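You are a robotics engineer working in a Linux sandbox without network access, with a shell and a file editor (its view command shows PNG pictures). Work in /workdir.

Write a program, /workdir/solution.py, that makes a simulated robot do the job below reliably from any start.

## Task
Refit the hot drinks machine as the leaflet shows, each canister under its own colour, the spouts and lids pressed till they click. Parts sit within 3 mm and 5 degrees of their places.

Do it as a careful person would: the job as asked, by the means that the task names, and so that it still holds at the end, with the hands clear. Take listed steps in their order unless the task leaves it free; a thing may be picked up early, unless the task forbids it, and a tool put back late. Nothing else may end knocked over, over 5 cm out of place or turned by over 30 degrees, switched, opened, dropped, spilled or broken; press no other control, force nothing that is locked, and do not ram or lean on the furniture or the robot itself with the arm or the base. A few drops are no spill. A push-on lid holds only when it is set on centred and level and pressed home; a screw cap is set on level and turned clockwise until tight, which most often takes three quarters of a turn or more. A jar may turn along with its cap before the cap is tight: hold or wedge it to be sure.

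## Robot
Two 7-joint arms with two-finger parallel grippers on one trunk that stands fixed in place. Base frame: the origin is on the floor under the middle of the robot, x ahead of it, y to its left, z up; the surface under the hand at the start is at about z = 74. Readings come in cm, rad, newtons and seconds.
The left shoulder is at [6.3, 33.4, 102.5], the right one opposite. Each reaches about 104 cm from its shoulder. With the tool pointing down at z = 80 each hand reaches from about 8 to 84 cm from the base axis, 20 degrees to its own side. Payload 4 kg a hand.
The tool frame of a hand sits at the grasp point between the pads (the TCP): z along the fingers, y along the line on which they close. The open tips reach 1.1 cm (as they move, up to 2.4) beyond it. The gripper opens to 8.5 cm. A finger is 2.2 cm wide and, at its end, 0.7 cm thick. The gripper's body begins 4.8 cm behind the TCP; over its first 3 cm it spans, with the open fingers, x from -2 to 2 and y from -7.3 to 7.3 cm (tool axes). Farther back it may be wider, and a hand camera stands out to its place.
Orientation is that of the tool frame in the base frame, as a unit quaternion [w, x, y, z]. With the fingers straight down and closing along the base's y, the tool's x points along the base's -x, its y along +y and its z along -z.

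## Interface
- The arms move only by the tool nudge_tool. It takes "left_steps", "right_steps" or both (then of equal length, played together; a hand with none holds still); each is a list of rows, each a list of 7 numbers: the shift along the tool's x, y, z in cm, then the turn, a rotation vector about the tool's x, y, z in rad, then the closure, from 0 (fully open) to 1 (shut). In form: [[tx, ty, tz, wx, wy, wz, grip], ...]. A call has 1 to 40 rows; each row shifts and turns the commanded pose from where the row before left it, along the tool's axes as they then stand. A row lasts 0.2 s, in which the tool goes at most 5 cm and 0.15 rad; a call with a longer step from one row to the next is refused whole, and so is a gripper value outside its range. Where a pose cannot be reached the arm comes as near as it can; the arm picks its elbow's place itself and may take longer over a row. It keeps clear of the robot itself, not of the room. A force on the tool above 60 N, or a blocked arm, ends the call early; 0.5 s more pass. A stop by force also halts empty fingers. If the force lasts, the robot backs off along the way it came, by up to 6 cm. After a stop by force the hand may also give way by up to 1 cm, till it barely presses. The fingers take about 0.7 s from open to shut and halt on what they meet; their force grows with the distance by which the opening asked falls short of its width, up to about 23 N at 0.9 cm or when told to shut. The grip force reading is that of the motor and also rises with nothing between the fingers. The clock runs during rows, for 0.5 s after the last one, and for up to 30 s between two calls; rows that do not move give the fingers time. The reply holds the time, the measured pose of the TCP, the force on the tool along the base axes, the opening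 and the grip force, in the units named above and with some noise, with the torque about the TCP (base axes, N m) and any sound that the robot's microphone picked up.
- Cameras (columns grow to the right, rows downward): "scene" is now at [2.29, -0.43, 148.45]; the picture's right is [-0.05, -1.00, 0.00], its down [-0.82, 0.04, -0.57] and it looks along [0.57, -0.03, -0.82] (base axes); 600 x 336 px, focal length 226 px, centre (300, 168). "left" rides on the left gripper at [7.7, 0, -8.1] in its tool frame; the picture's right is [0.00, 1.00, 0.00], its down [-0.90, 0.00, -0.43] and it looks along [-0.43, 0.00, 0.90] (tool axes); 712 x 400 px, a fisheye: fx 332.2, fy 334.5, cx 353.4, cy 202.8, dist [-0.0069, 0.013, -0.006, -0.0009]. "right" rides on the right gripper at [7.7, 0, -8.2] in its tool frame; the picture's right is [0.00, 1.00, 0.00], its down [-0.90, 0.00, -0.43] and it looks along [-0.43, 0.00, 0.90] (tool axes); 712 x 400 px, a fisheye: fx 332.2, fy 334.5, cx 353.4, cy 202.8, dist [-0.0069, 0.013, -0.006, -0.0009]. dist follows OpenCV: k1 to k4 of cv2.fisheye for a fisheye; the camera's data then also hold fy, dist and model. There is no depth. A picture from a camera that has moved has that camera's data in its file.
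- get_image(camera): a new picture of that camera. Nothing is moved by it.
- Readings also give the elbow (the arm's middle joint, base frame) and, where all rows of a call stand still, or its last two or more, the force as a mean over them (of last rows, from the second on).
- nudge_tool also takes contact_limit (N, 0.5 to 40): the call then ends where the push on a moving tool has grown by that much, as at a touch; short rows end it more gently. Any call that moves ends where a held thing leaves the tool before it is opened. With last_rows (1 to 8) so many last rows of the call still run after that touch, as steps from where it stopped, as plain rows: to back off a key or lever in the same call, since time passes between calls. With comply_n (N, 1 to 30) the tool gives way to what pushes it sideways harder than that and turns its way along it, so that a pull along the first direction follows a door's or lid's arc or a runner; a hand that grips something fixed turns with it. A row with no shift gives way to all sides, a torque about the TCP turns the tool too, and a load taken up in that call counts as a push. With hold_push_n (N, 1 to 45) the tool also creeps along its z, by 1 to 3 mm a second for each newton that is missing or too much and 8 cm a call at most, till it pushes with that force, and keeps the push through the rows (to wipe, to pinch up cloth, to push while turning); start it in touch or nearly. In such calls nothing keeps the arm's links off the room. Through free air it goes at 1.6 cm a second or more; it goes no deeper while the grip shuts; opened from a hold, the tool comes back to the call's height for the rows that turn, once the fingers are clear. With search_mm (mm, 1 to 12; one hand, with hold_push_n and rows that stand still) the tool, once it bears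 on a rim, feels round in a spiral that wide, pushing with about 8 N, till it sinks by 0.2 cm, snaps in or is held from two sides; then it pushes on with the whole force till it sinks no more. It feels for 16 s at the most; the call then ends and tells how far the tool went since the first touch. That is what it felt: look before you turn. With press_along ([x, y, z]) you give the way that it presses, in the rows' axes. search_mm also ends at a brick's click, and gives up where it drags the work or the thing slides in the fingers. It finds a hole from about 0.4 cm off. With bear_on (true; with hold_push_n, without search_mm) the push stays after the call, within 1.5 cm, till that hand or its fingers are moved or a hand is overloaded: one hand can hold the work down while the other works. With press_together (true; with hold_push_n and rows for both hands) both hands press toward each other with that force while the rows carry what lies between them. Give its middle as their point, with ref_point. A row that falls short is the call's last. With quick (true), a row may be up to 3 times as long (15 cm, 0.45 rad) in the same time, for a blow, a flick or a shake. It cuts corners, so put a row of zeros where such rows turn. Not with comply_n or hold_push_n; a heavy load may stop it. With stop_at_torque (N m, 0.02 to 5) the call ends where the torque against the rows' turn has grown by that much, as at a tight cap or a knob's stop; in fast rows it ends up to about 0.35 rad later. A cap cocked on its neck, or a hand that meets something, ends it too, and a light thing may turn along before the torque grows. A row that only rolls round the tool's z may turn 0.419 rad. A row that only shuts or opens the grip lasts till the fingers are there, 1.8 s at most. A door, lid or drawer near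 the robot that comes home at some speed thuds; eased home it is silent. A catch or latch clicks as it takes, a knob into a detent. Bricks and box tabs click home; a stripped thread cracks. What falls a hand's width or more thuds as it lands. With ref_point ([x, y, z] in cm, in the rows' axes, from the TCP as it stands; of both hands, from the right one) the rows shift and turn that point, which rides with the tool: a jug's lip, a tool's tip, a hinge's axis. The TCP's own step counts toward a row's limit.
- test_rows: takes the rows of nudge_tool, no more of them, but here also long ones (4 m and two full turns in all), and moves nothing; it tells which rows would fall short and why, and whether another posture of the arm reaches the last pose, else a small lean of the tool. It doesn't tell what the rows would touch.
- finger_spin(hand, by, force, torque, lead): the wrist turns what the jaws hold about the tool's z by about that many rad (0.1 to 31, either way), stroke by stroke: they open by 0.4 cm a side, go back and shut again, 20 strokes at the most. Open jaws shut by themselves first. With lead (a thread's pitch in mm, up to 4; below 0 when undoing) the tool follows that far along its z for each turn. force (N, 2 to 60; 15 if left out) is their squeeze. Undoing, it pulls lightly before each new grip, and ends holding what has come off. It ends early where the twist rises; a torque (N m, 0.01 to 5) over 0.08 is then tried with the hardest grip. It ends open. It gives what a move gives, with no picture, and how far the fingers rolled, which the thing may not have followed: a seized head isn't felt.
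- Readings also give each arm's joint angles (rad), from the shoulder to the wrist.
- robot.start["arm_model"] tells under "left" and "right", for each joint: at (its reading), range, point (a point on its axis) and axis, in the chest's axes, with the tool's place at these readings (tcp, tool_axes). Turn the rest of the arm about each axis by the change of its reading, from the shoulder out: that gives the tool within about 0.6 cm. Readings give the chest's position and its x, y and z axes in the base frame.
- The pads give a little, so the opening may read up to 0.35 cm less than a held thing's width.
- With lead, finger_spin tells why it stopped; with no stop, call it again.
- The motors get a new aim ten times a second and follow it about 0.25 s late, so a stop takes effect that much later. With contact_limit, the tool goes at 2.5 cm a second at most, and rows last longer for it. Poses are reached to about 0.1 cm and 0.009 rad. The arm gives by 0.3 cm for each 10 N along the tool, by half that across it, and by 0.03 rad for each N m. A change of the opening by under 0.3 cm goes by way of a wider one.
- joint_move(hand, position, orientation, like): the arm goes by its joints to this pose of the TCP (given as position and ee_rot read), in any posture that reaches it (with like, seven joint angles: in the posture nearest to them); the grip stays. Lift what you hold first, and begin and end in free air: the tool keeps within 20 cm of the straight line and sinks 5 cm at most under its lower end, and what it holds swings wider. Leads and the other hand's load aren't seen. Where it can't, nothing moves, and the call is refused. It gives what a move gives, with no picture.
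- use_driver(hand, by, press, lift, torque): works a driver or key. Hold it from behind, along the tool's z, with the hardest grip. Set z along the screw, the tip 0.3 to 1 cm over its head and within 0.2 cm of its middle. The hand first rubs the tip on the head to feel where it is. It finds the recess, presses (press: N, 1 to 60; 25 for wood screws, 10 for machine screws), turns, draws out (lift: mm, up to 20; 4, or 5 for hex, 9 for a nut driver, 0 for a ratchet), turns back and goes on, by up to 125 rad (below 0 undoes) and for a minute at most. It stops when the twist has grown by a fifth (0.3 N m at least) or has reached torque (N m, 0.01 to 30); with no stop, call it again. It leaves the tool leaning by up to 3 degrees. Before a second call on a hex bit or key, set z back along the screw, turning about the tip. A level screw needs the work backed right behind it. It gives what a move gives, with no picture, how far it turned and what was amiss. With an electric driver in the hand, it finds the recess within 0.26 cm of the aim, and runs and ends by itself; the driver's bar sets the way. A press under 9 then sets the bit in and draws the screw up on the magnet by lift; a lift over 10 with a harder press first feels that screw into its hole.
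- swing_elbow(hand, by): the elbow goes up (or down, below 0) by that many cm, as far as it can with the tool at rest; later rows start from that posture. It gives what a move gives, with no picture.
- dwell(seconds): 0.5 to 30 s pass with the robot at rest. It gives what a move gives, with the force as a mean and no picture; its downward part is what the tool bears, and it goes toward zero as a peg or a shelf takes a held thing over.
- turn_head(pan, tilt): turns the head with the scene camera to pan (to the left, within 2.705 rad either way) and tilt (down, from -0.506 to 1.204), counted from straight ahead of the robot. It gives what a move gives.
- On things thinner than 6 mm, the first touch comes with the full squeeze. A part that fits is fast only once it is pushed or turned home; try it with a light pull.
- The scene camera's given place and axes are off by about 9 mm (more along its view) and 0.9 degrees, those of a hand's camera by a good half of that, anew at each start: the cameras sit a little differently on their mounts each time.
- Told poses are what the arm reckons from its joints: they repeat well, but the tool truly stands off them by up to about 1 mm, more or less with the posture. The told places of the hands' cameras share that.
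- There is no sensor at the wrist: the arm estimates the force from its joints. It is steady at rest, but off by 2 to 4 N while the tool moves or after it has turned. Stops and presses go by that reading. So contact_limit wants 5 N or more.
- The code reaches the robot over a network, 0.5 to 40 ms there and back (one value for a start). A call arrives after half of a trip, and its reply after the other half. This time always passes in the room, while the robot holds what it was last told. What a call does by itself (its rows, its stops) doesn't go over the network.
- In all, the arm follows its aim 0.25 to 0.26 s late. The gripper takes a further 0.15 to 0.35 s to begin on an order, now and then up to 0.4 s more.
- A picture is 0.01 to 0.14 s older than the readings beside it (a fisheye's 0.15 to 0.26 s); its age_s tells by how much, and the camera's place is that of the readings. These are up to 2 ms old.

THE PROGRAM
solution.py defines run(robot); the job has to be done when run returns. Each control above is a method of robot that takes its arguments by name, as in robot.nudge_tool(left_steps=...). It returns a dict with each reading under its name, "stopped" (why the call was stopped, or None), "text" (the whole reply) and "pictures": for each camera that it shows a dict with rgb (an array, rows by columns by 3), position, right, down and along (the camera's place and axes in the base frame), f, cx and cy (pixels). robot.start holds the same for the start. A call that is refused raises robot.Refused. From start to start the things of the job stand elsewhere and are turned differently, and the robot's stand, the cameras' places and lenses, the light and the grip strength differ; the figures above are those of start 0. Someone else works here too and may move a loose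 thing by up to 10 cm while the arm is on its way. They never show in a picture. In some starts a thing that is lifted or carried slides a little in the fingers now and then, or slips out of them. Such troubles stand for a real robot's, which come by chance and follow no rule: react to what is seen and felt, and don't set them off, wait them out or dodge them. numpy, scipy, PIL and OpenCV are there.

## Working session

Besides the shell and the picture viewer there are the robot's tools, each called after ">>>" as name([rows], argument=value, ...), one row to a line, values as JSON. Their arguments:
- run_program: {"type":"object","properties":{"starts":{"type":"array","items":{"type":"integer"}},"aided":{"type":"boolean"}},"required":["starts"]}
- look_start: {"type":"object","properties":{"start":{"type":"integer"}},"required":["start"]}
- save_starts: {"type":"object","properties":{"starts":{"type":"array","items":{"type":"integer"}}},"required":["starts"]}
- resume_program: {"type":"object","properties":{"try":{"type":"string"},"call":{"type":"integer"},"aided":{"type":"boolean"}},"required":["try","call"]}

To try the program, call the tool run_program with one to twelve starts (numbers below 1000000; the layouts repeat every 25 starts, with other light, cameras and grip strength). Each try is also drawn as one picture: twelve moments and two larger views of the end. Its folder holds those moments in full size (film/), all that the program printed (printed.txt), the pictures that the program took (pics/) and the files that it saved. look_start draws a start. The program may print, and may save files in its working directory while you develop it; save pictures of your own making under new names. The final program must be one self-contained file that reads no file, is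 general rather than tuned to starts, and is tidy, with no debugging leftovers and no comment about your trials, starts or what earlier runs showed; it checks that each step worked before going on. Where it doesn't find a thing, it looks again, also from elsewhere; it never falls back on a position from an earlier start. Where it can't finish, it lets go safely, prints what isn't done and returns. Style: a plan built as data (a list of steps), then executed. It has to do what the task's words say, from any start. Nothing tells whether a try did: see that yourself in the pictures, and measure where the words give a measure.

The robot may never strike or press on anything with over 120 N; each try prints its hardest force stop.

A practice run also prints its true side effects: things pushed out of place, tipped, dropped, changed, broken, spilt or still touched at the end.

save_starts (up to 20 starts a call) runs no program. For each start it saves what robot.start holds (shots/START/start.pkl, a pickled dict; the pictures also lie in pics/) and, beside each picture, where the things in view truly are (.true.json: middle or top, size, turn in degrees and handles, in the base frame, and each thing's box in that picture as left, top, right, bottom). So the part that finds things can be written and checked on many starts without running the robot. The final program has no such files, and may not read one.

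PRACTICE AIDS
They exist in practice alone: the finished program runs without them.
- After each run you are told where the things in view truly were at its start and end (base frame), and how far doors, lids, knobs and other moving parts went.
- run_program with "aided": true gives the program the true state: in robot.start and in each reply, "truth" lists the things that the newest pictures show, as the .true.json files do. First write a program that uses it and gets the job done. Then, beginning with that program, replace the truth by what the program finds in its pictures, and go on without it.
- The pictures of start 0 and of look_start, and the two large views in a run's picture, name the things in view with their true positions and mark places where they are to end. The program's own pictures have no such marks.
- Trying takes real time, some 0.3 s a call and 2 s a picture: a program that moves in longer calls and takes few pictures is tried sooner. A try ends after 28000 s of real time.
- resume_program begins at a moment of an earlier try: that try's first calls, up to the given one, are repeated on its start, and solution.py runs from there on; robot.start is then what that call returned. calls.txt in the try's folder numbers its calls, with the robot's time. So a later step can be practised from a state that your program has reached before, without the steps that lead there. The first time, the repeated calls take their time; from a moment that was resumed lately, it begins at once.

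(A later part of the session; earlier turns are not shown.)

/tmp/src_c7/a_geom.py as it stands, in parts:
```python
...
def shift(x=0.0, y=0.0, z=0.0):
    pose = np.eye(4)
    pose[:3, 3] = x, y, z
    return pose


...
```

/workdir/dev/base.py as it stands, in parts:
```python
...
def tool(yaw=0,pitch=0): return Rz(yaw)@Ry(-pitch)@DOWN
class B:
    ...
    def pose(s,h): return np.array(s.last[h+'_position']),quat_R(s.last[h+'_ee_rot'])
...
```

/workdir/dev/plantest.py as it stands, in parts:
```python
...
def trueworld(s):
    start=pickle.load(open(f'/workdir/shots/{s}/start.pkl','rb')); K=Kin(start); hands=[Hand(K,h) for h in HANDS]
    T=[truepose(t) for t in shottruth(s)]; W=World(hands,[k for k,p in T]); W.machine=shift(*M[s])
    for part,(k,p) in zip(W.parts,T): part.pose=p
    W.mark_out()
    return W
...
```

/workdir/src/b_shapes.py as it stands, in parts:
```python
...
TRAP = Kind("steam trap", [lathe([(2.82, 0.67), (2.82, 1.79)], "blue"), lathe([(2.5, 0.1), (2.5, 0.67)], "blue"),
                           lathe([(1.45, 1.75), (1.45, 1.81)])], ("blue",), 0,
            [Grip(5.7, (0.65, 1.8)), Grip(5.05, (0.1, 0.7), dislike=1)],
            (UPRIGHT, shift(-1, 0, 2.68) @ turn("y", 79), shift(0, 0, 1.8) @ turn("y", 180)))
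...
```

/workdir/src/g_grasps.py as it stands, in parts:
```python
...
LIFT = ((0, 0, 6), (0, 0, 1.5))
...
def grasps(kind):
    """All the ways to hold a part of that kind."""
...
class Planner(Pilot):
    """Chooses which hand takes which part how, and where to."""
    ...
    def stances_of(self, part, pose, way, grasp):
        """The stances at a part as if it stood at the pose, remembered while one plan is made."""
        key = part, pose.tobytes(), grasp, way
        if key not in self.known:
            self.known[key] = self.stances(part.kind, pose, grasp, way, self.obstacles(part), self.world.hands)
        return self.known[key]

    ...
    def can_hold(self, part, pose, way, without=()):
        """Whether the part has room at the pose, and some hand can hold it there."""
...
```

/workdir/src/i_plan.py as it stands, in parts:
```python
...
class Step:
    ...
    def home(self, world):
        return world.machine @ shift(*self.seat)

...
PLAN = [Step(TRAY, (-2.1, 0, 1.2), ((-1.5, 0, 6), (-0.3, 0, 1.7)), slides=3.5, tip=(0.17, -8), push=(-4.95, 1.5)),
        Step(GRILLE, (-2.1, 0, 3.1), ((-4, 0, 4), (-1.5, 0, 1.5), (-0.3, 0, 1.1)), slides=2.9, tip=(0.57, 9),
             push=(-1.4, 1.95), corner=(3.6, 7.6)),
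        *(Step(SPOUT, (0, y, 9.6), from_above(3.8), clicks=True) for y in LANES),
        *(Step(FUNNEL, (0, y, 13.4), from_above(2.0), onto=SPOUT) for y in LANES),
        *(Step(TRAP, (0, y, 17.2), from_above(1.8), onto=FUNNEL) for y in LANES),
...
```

```bash
cd /workdir; cat > dev/t.py <<'E'
from plantest import *
W=trueworld(8); P=Planner(W); step=PLAN[6]
for st in PLAN[:6]:
    p=next(p for p in W.loose if p.kind is st.kind); p.pose,p.step=st.home(W),st
part=next(p for p in W.loose if p.kind is TRAP); part.pose=shift(*part.pose[:2,3],W.table)@TRAP.rests[2]
print(P.can_hold(part,part.pose,LIFT), len(list(P.spots(part,part.pose[:3,3]))))
spots=[s for s in P.spots(part,part.pose[:3,3]) if s[2,2]<.9][:6]
for g in grasps(TRAP):
    if g.tool[2,2]>.5: print(g.width,round(g.cost,1),np.round(g.tool[:3,3],1),len(P.stances_of(part,part.pose,LIFT,g)),[len(P.stances_of(part,s,LIFT,g)) for s in spots])
E
dev/py t.py
```

```text
True 42
5.7 0.3 [-0.  0.  1.] 0 [0, 0, 0, 0, 0, 0]
5.7 0.4 [0.  0.  0.4] 0 [0, 0, 0, 0, 0, 0]
5.7 0.5 [0. 0. 0.] 0 [0, 0, 0, 0, 0, 0]
5.7 0.7 [ 0.   0.  -0.3] 0 [0, 0, 0, 0, 0, 0]
5.7 1.4 [ 0.   0.  -0.5] 0 [0, 0, 0, 0, 0, 0]
5.7 2.3 [ 0.   0.  -0.8] 0 [0, 0, 0, 0, 0, 0]
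5.7 0.3 [-0.  0.  1.] 0 [0, 0, 0, 0, 0, 0]
5.7 0.4 [0.2 0.  0.4] 0 [0, 0, 0, 0, 0, 0]
5.7 0.5 [0.3 0.  0.1] 0 [0, 0, 0, 0, 0, 0]
5.7 0.7 [ 0.3  0.  -0.2] 0 [0, 0, 0, 0, 0, 0]
5.7 1.3 [ 0.4  0.  -0.5] 0 [0, 0, 0, 0, 0, 0]
5.7 2.2 [ 0.5  0.  -0.7] 1 [0, 0, 0, 0, 0, 0]
5.7 0.3 [-0.  0.  1.] 0 [1, 1, 1, 0, 0, 0]
5.7 0.4 [0.3 0.  0.5] 0 [1, 1, 0, 0, 0, 0]
5.7 0.5 [0.5 0.  0.2] 0 [1, 1, 1, 0, 0, 0]
5.7 0.6 [ 0.7  0.  -0.1] 0 [1, 1, 1, 0, 0, 0]
5.7 1.0 [ 0.8  0.  -0.3] 0 [1, 1, 1, 0, 0, 0]
5.7 2.0 [ 0.9  0.  -0.5] 0 [1, 1, 1, 0, 0, 0]
5.7 0.3 [-0.  0.  1.] 0 [1, 0, 1, 0, 0, 0]
5.7 0.4 [0.4 0.  0.5] 0 [1, 1, 1, 0, 0, 0]
5.7 0.5 [0.7 0.  0.3] 0 [1, 1, 1, 0, 0, 0]
5.7 0.6 [0.9 0.  0.1] 0 [1, 1, 1, 0, 0, 0]
5.7 0.7 [ 1.   0.  -0.1] 0 [1, 1, 1, 0, 0, 0]
5.7 1.6 [ 1.2  0.  -0.3] 0 [1, 1, 1, 0, 0, 0]
5.7 0.3 [-0.  0.  1.] 0 [1, 1, 1, 0, 0, 0]
5.7 0.4 [0.5 0.  0.6] 0 [2, 1, 1, 0, 0, 0]
5.7 0.5 [0.8 0.  0.5] 0 [2, 1, 1, 0, 0, 0]
5.7 0.6 [1.  0.  0.3] 0 [2, 1, 1, 0, 0, 0]
5.7 0.6 [1.3 0.  0.2] 0 [2, 1, 1, 0, 0, 0]
5.7 1.2 [1.5 0.  0. ] 0 [2, 1, 1, 0, 0, 1]
5.7 0.3 [0. 0. 1.] 0 [1, 1, 1, 0, 0, 0]
5.7 0.4 [-0.5  0.   0.6] 0 [2, 1, 1, 0, 0, 0]
5.7 0.5 [-0.8  0.   0.5] 0 [2, 1, 1, 0, 0, 0]
5.7 0.6 [-1.   0.   0.3] 0 [2, 1, 1, 0, 0, 0]
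5.7 0.6 [-1.3  0.   0.2] 0 [2, 1, 1, 0, 0, 0]
5.7 1.2 [-1.5  0.   0. ] 0 [2, 1, 1, 0, 0, 2]
5.7 0.3 [0. 0. 1.] 0 [0, 0, 0, 0, 0, 0]
5.7 0.4 [-0.4  0.   0.5] 0 [0, 0, 0, 0, 0, 0]
5.7 0.5 [-0.7  0.   0.3] 0 [0, 0, 0, 0, 0, 0]
5.7 0.6 [-0.9  0.   0.1] 0 [0, 0, 0, 0, 0, 0]
5.7 0.7 [-1.   0.  -0.1] 0 [0, 0, 0, 0, 0, 0]
5.7 1.6 [-1.2  0.  -0.3] 0 [0, 0, 0, 0, 0, 0]
5.7 0.3 [0. 0. 1.] 0 [0, 0, 0, 0, 0, 0]
5.7 0.4 [-0.3  0.   0.5] 0 [0, 0, 0, 0, 0, 0]
5.7 0.5 [-0.5  0.   0.2] 0 [0, 0, 0, 0, 0, 0]
5.7 0.6 [-0.7  0.  -0.1] 0 [0, 0, 0, 0, 0, 0]
5.7 1.0 [-0.8  0.  -0.3] 0 [0, 0, 0, 0, 0, 0]
5.7 2.0 [-0.9  0.  -0.5] 0 [0, 0, 0, 0, 0, 0]
5.7 0.3 [0. 0. 1.] 0 [0, 0, 0, 0, 0, 0]
5.7 0.4 [-0.2  0.   0.4] 0 [0, 0, 0, 0, 0, 0]
5.7 0.5 [-0.3  0.   0.1] 0 [0, 0, 0, 0, 0, 0]
5.7 0.7 [-0.3  0.  -0.2] 0 [0, 0, 0, 0, 0, 0]
5.7 1.3 [-0.4  0.  -0.5] 0 [0, 0, 0, 0, 0, 0]
5.7 2.2 [-0.5  0.  -0.7] 0 [0, 0, 0, 0, 0, 0]
5.05 3.3 [ 0.   0.  -1.5] 0 [0, 0, 0, 0, 0, 0]
5.05 3.2 [-1.   0.  -1.2] 1 [0, 0, 0, 0, 0, 0]
5.05 3.2 [-0.5  0.  -1.4] 0 [0, 0, 0, 0, 0, 0]
```

```bash
cd /workdir; (dev/py plantest.py > /tmp/plantest.txt 2>&1 &); sleep 560; cut -c1-330 /tmp/plantest.txt | sed -E 's/ w[0-9.]+ g[0-9.]+//g'
```

```text
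0: [40s]
1: spout r 24/0>0/0 c0.4 10s; ASIDE tea c l -79/16>-30/16 c3.7 101s; ASIDE coffe l 174/-24>-150/-24 c4.7 59s; [207s]
2: [28s]
3: [37s]
4: ASIDE tea c l 179/-24>-150/-24 c4.6 75s; [123s]
5: ASIDE tea c l 95/-44>-150/-44 c9.5 49s; [74s]
6: [26s]
7: ASIDE grill l -9/-8>0/-8 c1.6 6s; [37s]
8: ASIDE spout r 18/0>59/0 c0.9 7s; ASIDE coffe l 180/-24>119/-24 c2.3 87s; [118s]
```

```bash
cd /workdir; cat /tmp/plantest.txt | tail -40; wc -l src/*.py solution.py; ps aux | grep python | head
```

```text
0: [40s]
1: spout r 24/0>0/0 w3.2 g0.2 c0.4 10s; ASIDE tea c l -79/16>-30/16 w0.2 g2.5 c3.7 101s; ASIDE coffe l 174/-24>-150/-24 w0.2 g2.5 c4.7 59s; [207s]
2: [28s]
3: [37s]
4: ASIDE tea c l 179/-24>-150/-24 w0.2 g2.6 c4.6 75s; [123s]
5: ASIDE tea c l 95/-44>-150/-44 w0.2 g3.1 c9.5 49s; [74s]
6: [26s]
7: ASIDE grill l -9/-8>0/-8 w1.0 g0.3 c1.6 6s; [37s]
8: ASIDE spout r 18/0>59/0 w3.2 g0.1 c0.9 7s; ASIDE coffe l 180/-24>119/-24 w5.6 g0.0 c2.3 87s; [118s]
   197 src/a_geom.py
   197 src/b_shapes.py
   283 src/c_vision.py
   192 src/d_arm.py
   139 src/e_world.py
   108 src/f_planner.py
   269 src/g_grasps.py
   443 src/h_job.py
    58 src/i_plan.py
  1949 solution.py
  3835 total
agent     7499  0.0  0.0   4320  2656 ?        S    15:13   0:00 grep python
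```

```bash
cd /workdir; cat src/a_geom.py src/b_shapes.py
```

```text
import collections
import contextlib
import functools
import itertools
from dataclasses import dataclass

import cv2
import numpy as np
from scipy import fft, ndimage, optimize
from scipy.spatial import ConvexHull
from scipy.spatial.transform import Rotation

TABLE = 74.0
HANDS = ("left", "right")


# ---------------------------------------------------------------- poses (4 x 4, cm and degrees)

def shift(x=0.0, y=0.0, z=0.0):
    pose = np.eye(4)
    pose[:3, 3] = x, y, z
    return pose


def turn(axis, degrees):
    pose = np.eye(4)
    pose[:3, :3] = Rotation.from_euler(axis, degrees, degrees=True).as_matrix()
    return pose


def placed(origin, axes):
    """The pose with that origin and those x, y and z axes."""
    pose = shift(*origin)
    pose[:3, :3] = Rotation.from_matrix(np.array(axes, float).T).as_matrix()
    return pose


def twist(vector):
    """The pose of a shift (cm) and a rotation vector (rad)."""
    pose = shift(*vector[:3])
    pose[:3, :3] = Rotation.from_rotvec(vector[3:]).as_matrix()
    return pose


def untwist(pose):
    return np.r_[pose[:3, 3], Rotation.from_matrix(pose[:3, :3]).as_rotvec()]


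def inverse(pose):
    back = np.eye(4)
    back[:3, :3] = pose[:3, :3].T
    back[:3, 3] = -pose[:3, 3] @ pose[:3, :3]
    return back


def apply(pose, points):
    return np.asarray(points, float) @ pose[:3, :3].T + pose[:3, 3]


def unit(vectors):
    return vectors / (np.linalg.norm(vectors, axis=-1, keepdims=True) + 1e-12)


def apart(a, b):
    """Distance (cm) and angle (degrees) between two poses."""
    step = untwist(inverse(a) @ b)
    return np.linalg.norm(step[:3]), np.degrees(np.linalg.norm(step[3:]))


def yaw_of(pose):
    return np.degrees(np.arctan2(pose[1, 0], pose[0, 0]))


def heading_of(tool):
    return np.degrees(np.arctan2(-tool[..., 0, 1], tool[..., 1, 1]))


def wrap(degrees):
    return (degrees + 180) % 360 - 180


def pointing(heading=0.0, lean=0.0):
    """Fingers down and the camera toward the robot; lean tips the fingers away from the camera."""
    return turn("z", heading) @ turn("y", 180 - lean)


# ---------------------------------------------------------------- shapes

class Solid:
    """A convex piece in one paint, with points spread along its edges."""

    def __init__(self, corners, paint=None, spacing=0.5):
        self.corners, self.paint = np.array(corners, float), paint
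        hull = ConvexHull(self.corners)
        self.planes = np.unique(hull.equations.round(5), axis=0)
        self.triangles = self.corners[hull.simplices]
        self.middle = self.corners.mean(0)
        self.radius = np.linalg.norm(self.corners - self.middle, axis=1).max()
        ends, shares, faces = [], [], []
        for a, others in enumerate(hull.neighbors):
            for k, b in enumerate(others):
                normals = hull.equations[[a, b], :3]
                if a < b and normals[0] @ normals[1] < 0.9999:
                    pair = np.delete(hull.simplices[a], k)
                    count = max(1, round(np.linalg.norm(np.subtract(*self.corners[pair])) / spacing))
                    ends += [pair] * count
                    faces += [normals] * count
                    shares += list((np.arange(count) + 0.5) / count)
        self.ends, self.shares, self.faces = np.array(ends), np.array(shares)[:, None], np.array(faces)
        first, second = self.corners[self.ends[:, 0]], self.corners[self.ends[:, 1]]
        self.points, self.tangents = first + (second - first) * self.shares, unit(second - first)

    def gap(self, points):
        """How far points lie outside (at least); below zero inside."""
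        return (self.planes[:, :3] @ points.T + self.planes[:, 3:]).max(0)

    def hit(self, origin, rays):
        """How far along each ray the piece begins; infinite for a miss."""
        reach = np.full(len(rays), np.inf)
        to_middle = self.middle - origin
        near = to_middle @ to_middle - (rays @ to_middle) ** 2 < self.radius ** 2
        if near.any():
            slope = self.planes[:, :3] @ rays[near].T + 1e-12
            steps = -(self.planes[:, :3] @ origin + self.planes[:, 3])[:, None] / slope
            enter = np.where(slope < 0, steps, 0).max(0)
            leave = np.where(slope > 0, steps, np.inf).min(0)
            reach[near] = np.where(enter < leave, enter, np.inf)
        return reach


def box(xs, ys, zs, paint=None, spacing=0.5):
    return Solid(list(itertools.product(xs, ys, zs)), paint, spacing)


def lathe(profile, paint=None, at=(0, 0), sides=24):
    """A body of revolution about an upright axis; the profile lists (radius, height)."""
    angles = np.arange(sides) * 2 * np.pi / sides
    swell = 2 / (1 + np.cos(np.pi / sides))
    return Solid([(at[0] + swell * r * np.cos(a), at[1] + swell * r * np.sin(a), z)
                  for r, z in profile for a in angles], paint, 0.35)


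def first_hit(bodies, origin, rays):
    """Distance to the first of the bodies [(solids, pose)] along each ray, and that solid's paint."""
    reach, paint = np.full(len(rays), np.inf), np.full(len(rays), "", "U8")
    for solids, pose in bodies:
        start, directions = apply(inverse(pose), origin), rays @ pose[:3, :3]
        for solid in solids:
            distance = solid.hit(start, directions)
            paint[distance < reach] = solid.paint or "other"
            reach = np.minimum(reach, distance)
    return reach, paint


def skin(solids, spacing, radius=0.0):
    """Balls (x, y, z, radius) that cover the solids' faces."""
    points = [solid.corners for solid in solids]
    for solid in solids:
        for triangle in solid.triangles:
            count = int(np.linalg.norm(triangle - np.roll(triangle, 1, 0), axis=1).max() / spacing * 1.5) + 1
            shares = np.array([(i, j, count - i - j) for i in range(count + 1) for j in range(count + 1 - i)])
            points.append(shares @ triangle / count)
    corners, points = np.concatenate(points[:len(solids)]), np.concatenate(points)
    kept = np.unique(np.floor(points / spacing), axis=0, return_index=True)[1]
    points = np.r_[corners[::1 + len(corners) // 100], points[kept]]
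    return np.c_[points, np.full(len(points), radius)]


def carried(balls, poses):
    """The balls at each of the poses."""
    poses = np.reshape(poses, (-1, 4, 4))
    points = balls[:, :3] @ poses[:, :3, :3].transpose(0, 2, 1) + poses[:, None, :3, 3]
    return np.dstack([points, np.broadcast_to(balls[:, 3], points.shape[:2])])


@functools.lru_cache(maxsize=200)
def bounds(solids, pose):
    """The lowest and highest corners of boxes around the solids; the pose is given as bytes."""
    corners = [apply(np.frombuffer(pose).reshape(4, 4), solid.corners) for solid in solids]
    return [each.min(0) for each in corners], [each.max(0) for each in corners]


def clearance(balls, bodies, enough=3.0):
    """For each set of balls, the least gap to the bodies [(solids, pose)], counted up to enough."""
    least = np.full(len(balls), float(enough))
    points, radii = np.ascontiguousarray(np.moveaxis(balls[..., :3], 2, 0)), balls[..., 3]
    low, high = (points - radii).min(2).T - enough, (points + radii).max(2).T + enough
    for solids, pose in bodies:
        for solid, first, last in zip(solids, *bounds(tuple(solids), pose.tobytes())):
            sets = np.flatnonzero(((low < last) & (high > first)).all(1))
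            if len(sets):
                near = points[:, sets]
                rough = np.maximum(first[:, None, None] - near, near - last[:, None, None]).max(0) - radii[sets]
                rows, columns = np.nonzero(rough < least[sets, None])
                gaps = solid.gap(apply(inverse(pose), near[:, rows, columns].T)) - radii[sets[rows], columns]
                np.minimum.at(least, sets[rows], np.maximum(gaps, rough[rows, columns]))
    return least
# ---------------------------------------------------------------- the machine and its parts

LANE = 4.4
EDGE = -21.0  # of the table, in front of the machine
UPRIGHT = np.eye(4)


def machine_shape():
    """Origin on the table between the two holes of the shelf, x into the machine, y to the left."""
    wide = (-9.98, 9.98)
    solids = [box((-6.82, 4.35), wide, (0, 1.08), "case", 1), box((4.35, 17.0), wide, (0, 19.4), "case", 1),
              box((-3.24, 4.35), wide, (11.19, 12.4), "case", 1), box((17.0, 24.1), wide, (0, 38.95), "case", 1),
              box((1.9, 4.35), (-8.68, 8.68), (1.24, 2.28), "black")]
    for side, colour in ((1, "green"), (-1, "red")):
        lane = side * LANE
        rail = ((-6.6, 9.88), (-6.6, 8.55), (-5.31, 8.13), (1.9, 8.13), (1.9, 9.88))
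        guide = ((2.93, 19.6), (2.93, 20.26), (3.17, 20.63), (3.49, 20.63), (3.49, 19.6))
        stop = ((15.32, 19.6), (15.32, 20.26), (15.54, 20.63), (15.7, 20.63), (15.7, 19.6))
        solids += [Solid([(x, side * y, z) for x, y in rail for z in (1.24, 2.36)], "black"),
                   box((-3.29, -3.14), (side * 1.43, side * 7.37), (11.38, 12.22), colour),
                   lathe([(1.46, 12.3), (1.46, 12.44)], "steel", (0, lane)),
                   box((4.6, 5.0), (lane - 2.38, lane + 2.38), (19.6, 19.97), "black"),
                   Solid([(x, lane + y, z) for x, z in stop for y in (-2.38, 2.38)], "black")]
        solids += [Solid([(x, lane + way * y, z) for y, z in guide for x in (5.73, 14.67)], "black")
                   for way in (-1, 1)]
    return solids


MACHINE = machine_shape()


@dataclass(eq=False)
class Grip:
    """Two opposite faces by which a part can be held. In their frame, the fingers close along y."""

    width: float
    heights: tuple
    half_length: float = 0.05
    frame: np.ndarray = None
    dislike: float = 0.0


def crosswise(x=0.0, y=0.0):
    return shift(x, y) @ turn("z", 90)


@dataclass(eq=False)
class Kind:
    """A sort of part. Its frame has the origin under its foot, and the machine's axes once it is fitted."""

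    name: str
    solids: list
    paints: tuple  # those by which it is found
    folds: int  # how many turns about z leave it the same; 0 for a round part
    grips: tuple = ()
    rests: tuple = (UPRIGHT,)  # the ways in which it may lie on the table; the second is halfway to upside down

    def balls(self):
        return skin(self.solids, 0.9)

    def hull(self):
        return Solid(np.concatenate([solid.corners for solid in self.solids]), spacing=99)

    def encloses(self, pose, other):
        """Whether the middle of another part, at that pose in this one's frame, lies within this one."""
        return self.hull.gap(apply(pose, [other.hull.middle]))[0] < 0.3

    def symmetries(self):
        return np.array([turn("z", angle) for angle in np.arange(0, 360, 360 / (self.folds or 24))])

    def yaws(self, pose):
        """The turns on the table that make a difference."""
        folds = self.folds if abs(pose[2, 2]) > 0.95 else 1
        return np.arange(0, 360 / folds, 10) if folds else [0]

    def rested(self, pose, table):
        """The way of lying on the table that is nearest to the pose."""
        rest = max((rest @ symmetry for rest in self.rests for symmetry in self.symmetries),
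                   key=lambda rest: rest[2, :3] @ pose[2, :3])
        level = pose @ inverse(rest)
        return shift(*level[:2, 3], table) @ turn("z", yaw_of(level)) @ rest

    def misfit(self, pose, seat):
        """How far (cm, degrees) a pose is from a seat."""
        distance, angle = min((apart(pose, seat @ symmetry) for symmetry in self.symmetries), key=lambda gap: gap[1])
        return distance, angle if self.folds else np.degrees(np.arccos(min(1, pose[:3, 2] @ seat[:3, 2])))


def tray_shape():
    deep, wide, high = (-3.94, 3.94), (-7.86, 7.86), (0.1, 2.56)
    solids = [box(deep, wide, (0.1, 0.4), "black")]
    for side in (-1, 1):
        solids += [box(deep, (side * 6.9, side * 7.86), (0.1, 1.9), "black"),
                   box(deep, (side * 7.6, side * 7.86), high, "black"),
                   box((side * 3.68, side * 3.94), wide, high, "black")]
    return solids


def canister_kind(name, colour, level):
    ring = np.arange(16) * np.pi / 8
    outlet = [(x, 0.91 * np.cos(a), 1.53 + 0.91 * np.sin(a)) for x in (-4.94, -7.62) for a in ring]
    solids = [box((-4.94, 4.94), (-2.73, 2.73), (0.08, 2.42), colour), Solid(outlet, colour, 0.2),
              box((-4.74, 4.74), (-2.54, 2.54), (level - 0.1, level), "powder")]
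    for side in (-1, 1):
        solids += [box((side * 4.75, side * 4.9), (-2.72, 2.72), (2.42, 10.5), "steel"),
                   box((-4.9, 4.9), (side * 2.55, side * 2.72), (2.42, 10.5), "steel")]
    grips = [Grip(5.6, (7, 10.45), 2, shift(x), abs(x) / 3) for x in (0, -2.5, 2.5)]
    grips += [Grip(0.2, (7.6, 10.45), 2, crosswise(x, y), 2.5 + abs(y)) for x in (-4.87, 4.87) for y in (0, -0.9, 0.9)]
    grips += [Grip(1.85, (-0.9, 0.5), 1, shift(-6.4, 0, 1.53) @ turn("x", side * 90), 4) for side in (-1, 1)]
    rests = (UPRIGHT, *(shift(0, side * 5.25, 2.8) @ turn("x", side * 90) for side in (-1, 1)), shift(-5.25, 0, 5) @ turn("y", 90))
    return Kind(name, solids, (colour, "powder"), 1, grips, rests)


TRAY = Kind("drip tray", tray_shape(), ("black",), 2, [Grip(0.3, (0.3, 2.55), 2, crosswise(-3.85))])
GRILLE = Kind("grille", [box((-3.54, 3.54), (-7.57, 7.57), (0, 0.39), "steel"),
                         box((-1.33, 1.33), (-0.47, 0.47), (0.39, 1.92), "black", 0.3)], ("steel", "black"), 2,
              [Grip(1.0, (0.4, 1.95), 1.3)])
SPOUT = Kind("spout", [lathe([(1.56, 2.82), (1.56, 4.48)], "black"),
                       lathe([(0.43, 0), (0.71, 0.83), (0.71, 2.82)], "black", sides=12)], ("black",), 0,
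             [Grip(3.2, (2.85, 4.5)), Grip(1.45, (0.85, 2.7), dislike=1)],
             (UPRIGHT, shift(-3.2, 0, 1.6) @ turn("y", 90), shift(0, 0, 4.6) @ turn("y", 180)))
FUNNEL = Kind("funnel", [lathe([(2.0, 0), (2.0, 1.23)], "steel"), lathe([(2.53, 4.3), (2.53, 4.39)], "shade"),
                         lathe([(2.06, 1.23), (2.8, 2.64), (2.81, 4.37)], "steel")], ("shade",), 0,
              [Grip(5.65, (2.8, 4.4)), Grip(4.05, (0, 1.2), dislike=1)],
              (UPRIGHT, shift(-2.2, 0, 1.93) @ turn("y", 73), shift(0, 0, 4.4) @ turn("y", 180)))
TRAP = Kind("steam trap", [lathe([(2.82, 0.67), (2.82, 1.79)], "blue"), lathe([(2.5, 0.1), (2.5, 0.67)], "blue"),
                           lathe([(1.45, 1.75), (1.45, 1.81)])], ("blue",), 0,
            [Grip(5.7, (0.65, 1.8)), Grip(5.05, (0.1, 0.7), dislike=1)],
            (UPRIGHT, shift(-1, 0, 2.68) @ turn("y", 79), shift(0, 0, 1.8) @ turn("y", 180)))
TEA = canister_kind("tea canister", "green", 7.5)
COFFEE = canister_kind("coffee canister", "red", 5.88)
CHUTE = Kind("chute", [lathe([(1.32, 0.04), (1.65, 0.86), (1.65, 4.11), (1.42, 4.33)], "yellow"),
                       box((0, 3.98), (-1.35, 1.35), (3.94, 4.14), "yellow"),
                       *(box((0, 3.98), (side * 1.15, side * 1.35), (1.83, 4.14), "yellow") for side in (-1, 1))],
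             ("yellow",), 1, [Grip(3.4, (1, 4.1)), Grip(5.65, (1.9, 4.1), 1, crosswise(1.15), 1.5)],
             (UPRIGHT, shift(-2.2, 0, 4) @ turn("y", 90), shift(0, 0, 4.36) @ turn("y", 180), shift(-1, 0, 0.75) @ turn("y", 34),
              *(shift(0, side * 2.2, 1.65) @ turn("x", side * 90) @ turn("z", side * -4) for side in (-1, 1))))
LID = Kind("lid", [box((-5.04, 5.04), (-2.86, 2.86), (0.52, 1.0), "black"),
                   box((-4.6, 4.6), (-2.4, 2.4), (0, 0.52), "black"),
                   box((-2.16, 2.16), (-0.65, 0.65), (1.0, 2.42), "black")], ("black",), 2,
           [Grip(1.4, (1.0, 2.45), 2), Grip(4.4, (1.0, 2.45), 0.5, crosswise(), 1.5)])
HOLDER = Kind("spout holder", [box((-2.31, 2.31), (-6.75, 6.75), (0, 0.26), "teal"),
                               *(lathe([(1.33, 0.26), (1.33, 3.28)], "teal", (0, y)) for y in (-4.5, 4.5))],
              ("teal",), 2)

# ---------------------------------------------------------------- the hand, in the tool frame

CAMERA = np.array([7.7, 0.0, -8.1])
WIDEST = 8.5
HAND_BODY = [box((-2, 2), (-4.2, 4.2), (-8.5, -4.7)), lathe([(3.2, -8), (3.8, -10), (3.8, -14)], sides=12),
             box((-5.5, -3.2), (-2, 2), (-12, -8)), box((6.4, 9.9), (-1.7, 1.7), (-11.8, -7.9)),
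             box((3, 8), (-1.2, 1.2), (-14, -10.5)), box((-4, 8.5), (-4.7, 4.7), (-21, -14))]
HAND_BULK = np.array([(0, 0, -2, 5), (0, 0, -8, 7.5), (6, 0, -12, 5), (2, 0, -17, 7), (0, 0, -24, 5.5)], float)


def fingertip(opening):
    """How far the fingertips reach beyond the TCP."""
    return np.sqrt(5.75 ** 2 - (opening / 2 - 0.57) ** 2) - 3.3


@functools.lru_cache(maxsize=None)
def gripper(opening):
    """Pads, finger roots and linkages, with the jaws that wide."""
    half, tip = opening / 2, fingertip(opening)
    crank = np.arcsin(3.7 / 5.75) - np.arcsin((half - 0.57) / 5.75) - 0.12
    out, back = 3.06 + 3.17 * np.cos(crank), -8.35 + 3.17 * np.sin(crank)
    pieces = ((1.1, [(half, tip), (half + 0.75, tip), (half + 1.5, tip - 2.4), (half + 1.5, tip - 3.8),
                     (half, tip - 3.8)]),
              (1.45, [(half + 0.2, tip - 3.7), (half + 1.6, tip - 3.4), (half + 3.2, tip - 4.7),
                      (half + 3.0, tip - 5.7), (half + 0.2, tip - 5.0)]),
              (2.0, [(half + 0.1, tip - 4.1), (half + 1.3, tip - 3.9), (half + 3.2, tip - 5.0),
                     (out + 1.0, back + 0.6), (out + 0.8, back - 0.9), (3.0, -9.4), (0.6, -7.6)]))
    return [Solid([(x, side * y, z) for x in (-width, width) for y, z in outline], spacing=2)
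            for width, outline in pieces for side in (-1, 1)]


@functools.lru_cache(maxsize=None)
def hand_balls(opening):
    """The whole hand up to the wrist as balls; the bulky pieces get a margin."""
    pieces = gripper(opening)
    wrist = [(0, 0, z, 5.5) for z in (-22, -25, -28, -31)]
    return np.r_[skin(pieces[:2], 0.8), skin(pieces[2:], 1.3, 0.1), skin(HAND_BODY[:3], 1.3, 0.15),
                 skin(HAND_BODY[3:], 2.0, 0.5), wrist]


def room_shape(leaflet=22.5):
    """The table, the wall, the neighbouring jobs and the leaflet that leans back from its foot (machine's frame)."""
    side = ((leaflet, 0), (leaflet + 14.5, 29), (60, 29), (60, 0))
    return [box((-150, 150), (-150, 150), (-10, 0), spacing=99), box((40, 60), (-150, 150), (0, 150), spacing=99),
            box((-40, 60), (50, 150), (0, 24), spacing=99), box((-40, 60), (-150, -55), (0, 6), spacing=99),
            Solid([(x, y, z) for x, z in side for y in (-150, -10)], spacing=99)]


UNSEEN = [box((-40, 60), (-150, 150), (0, 12), spacing=99)]
```

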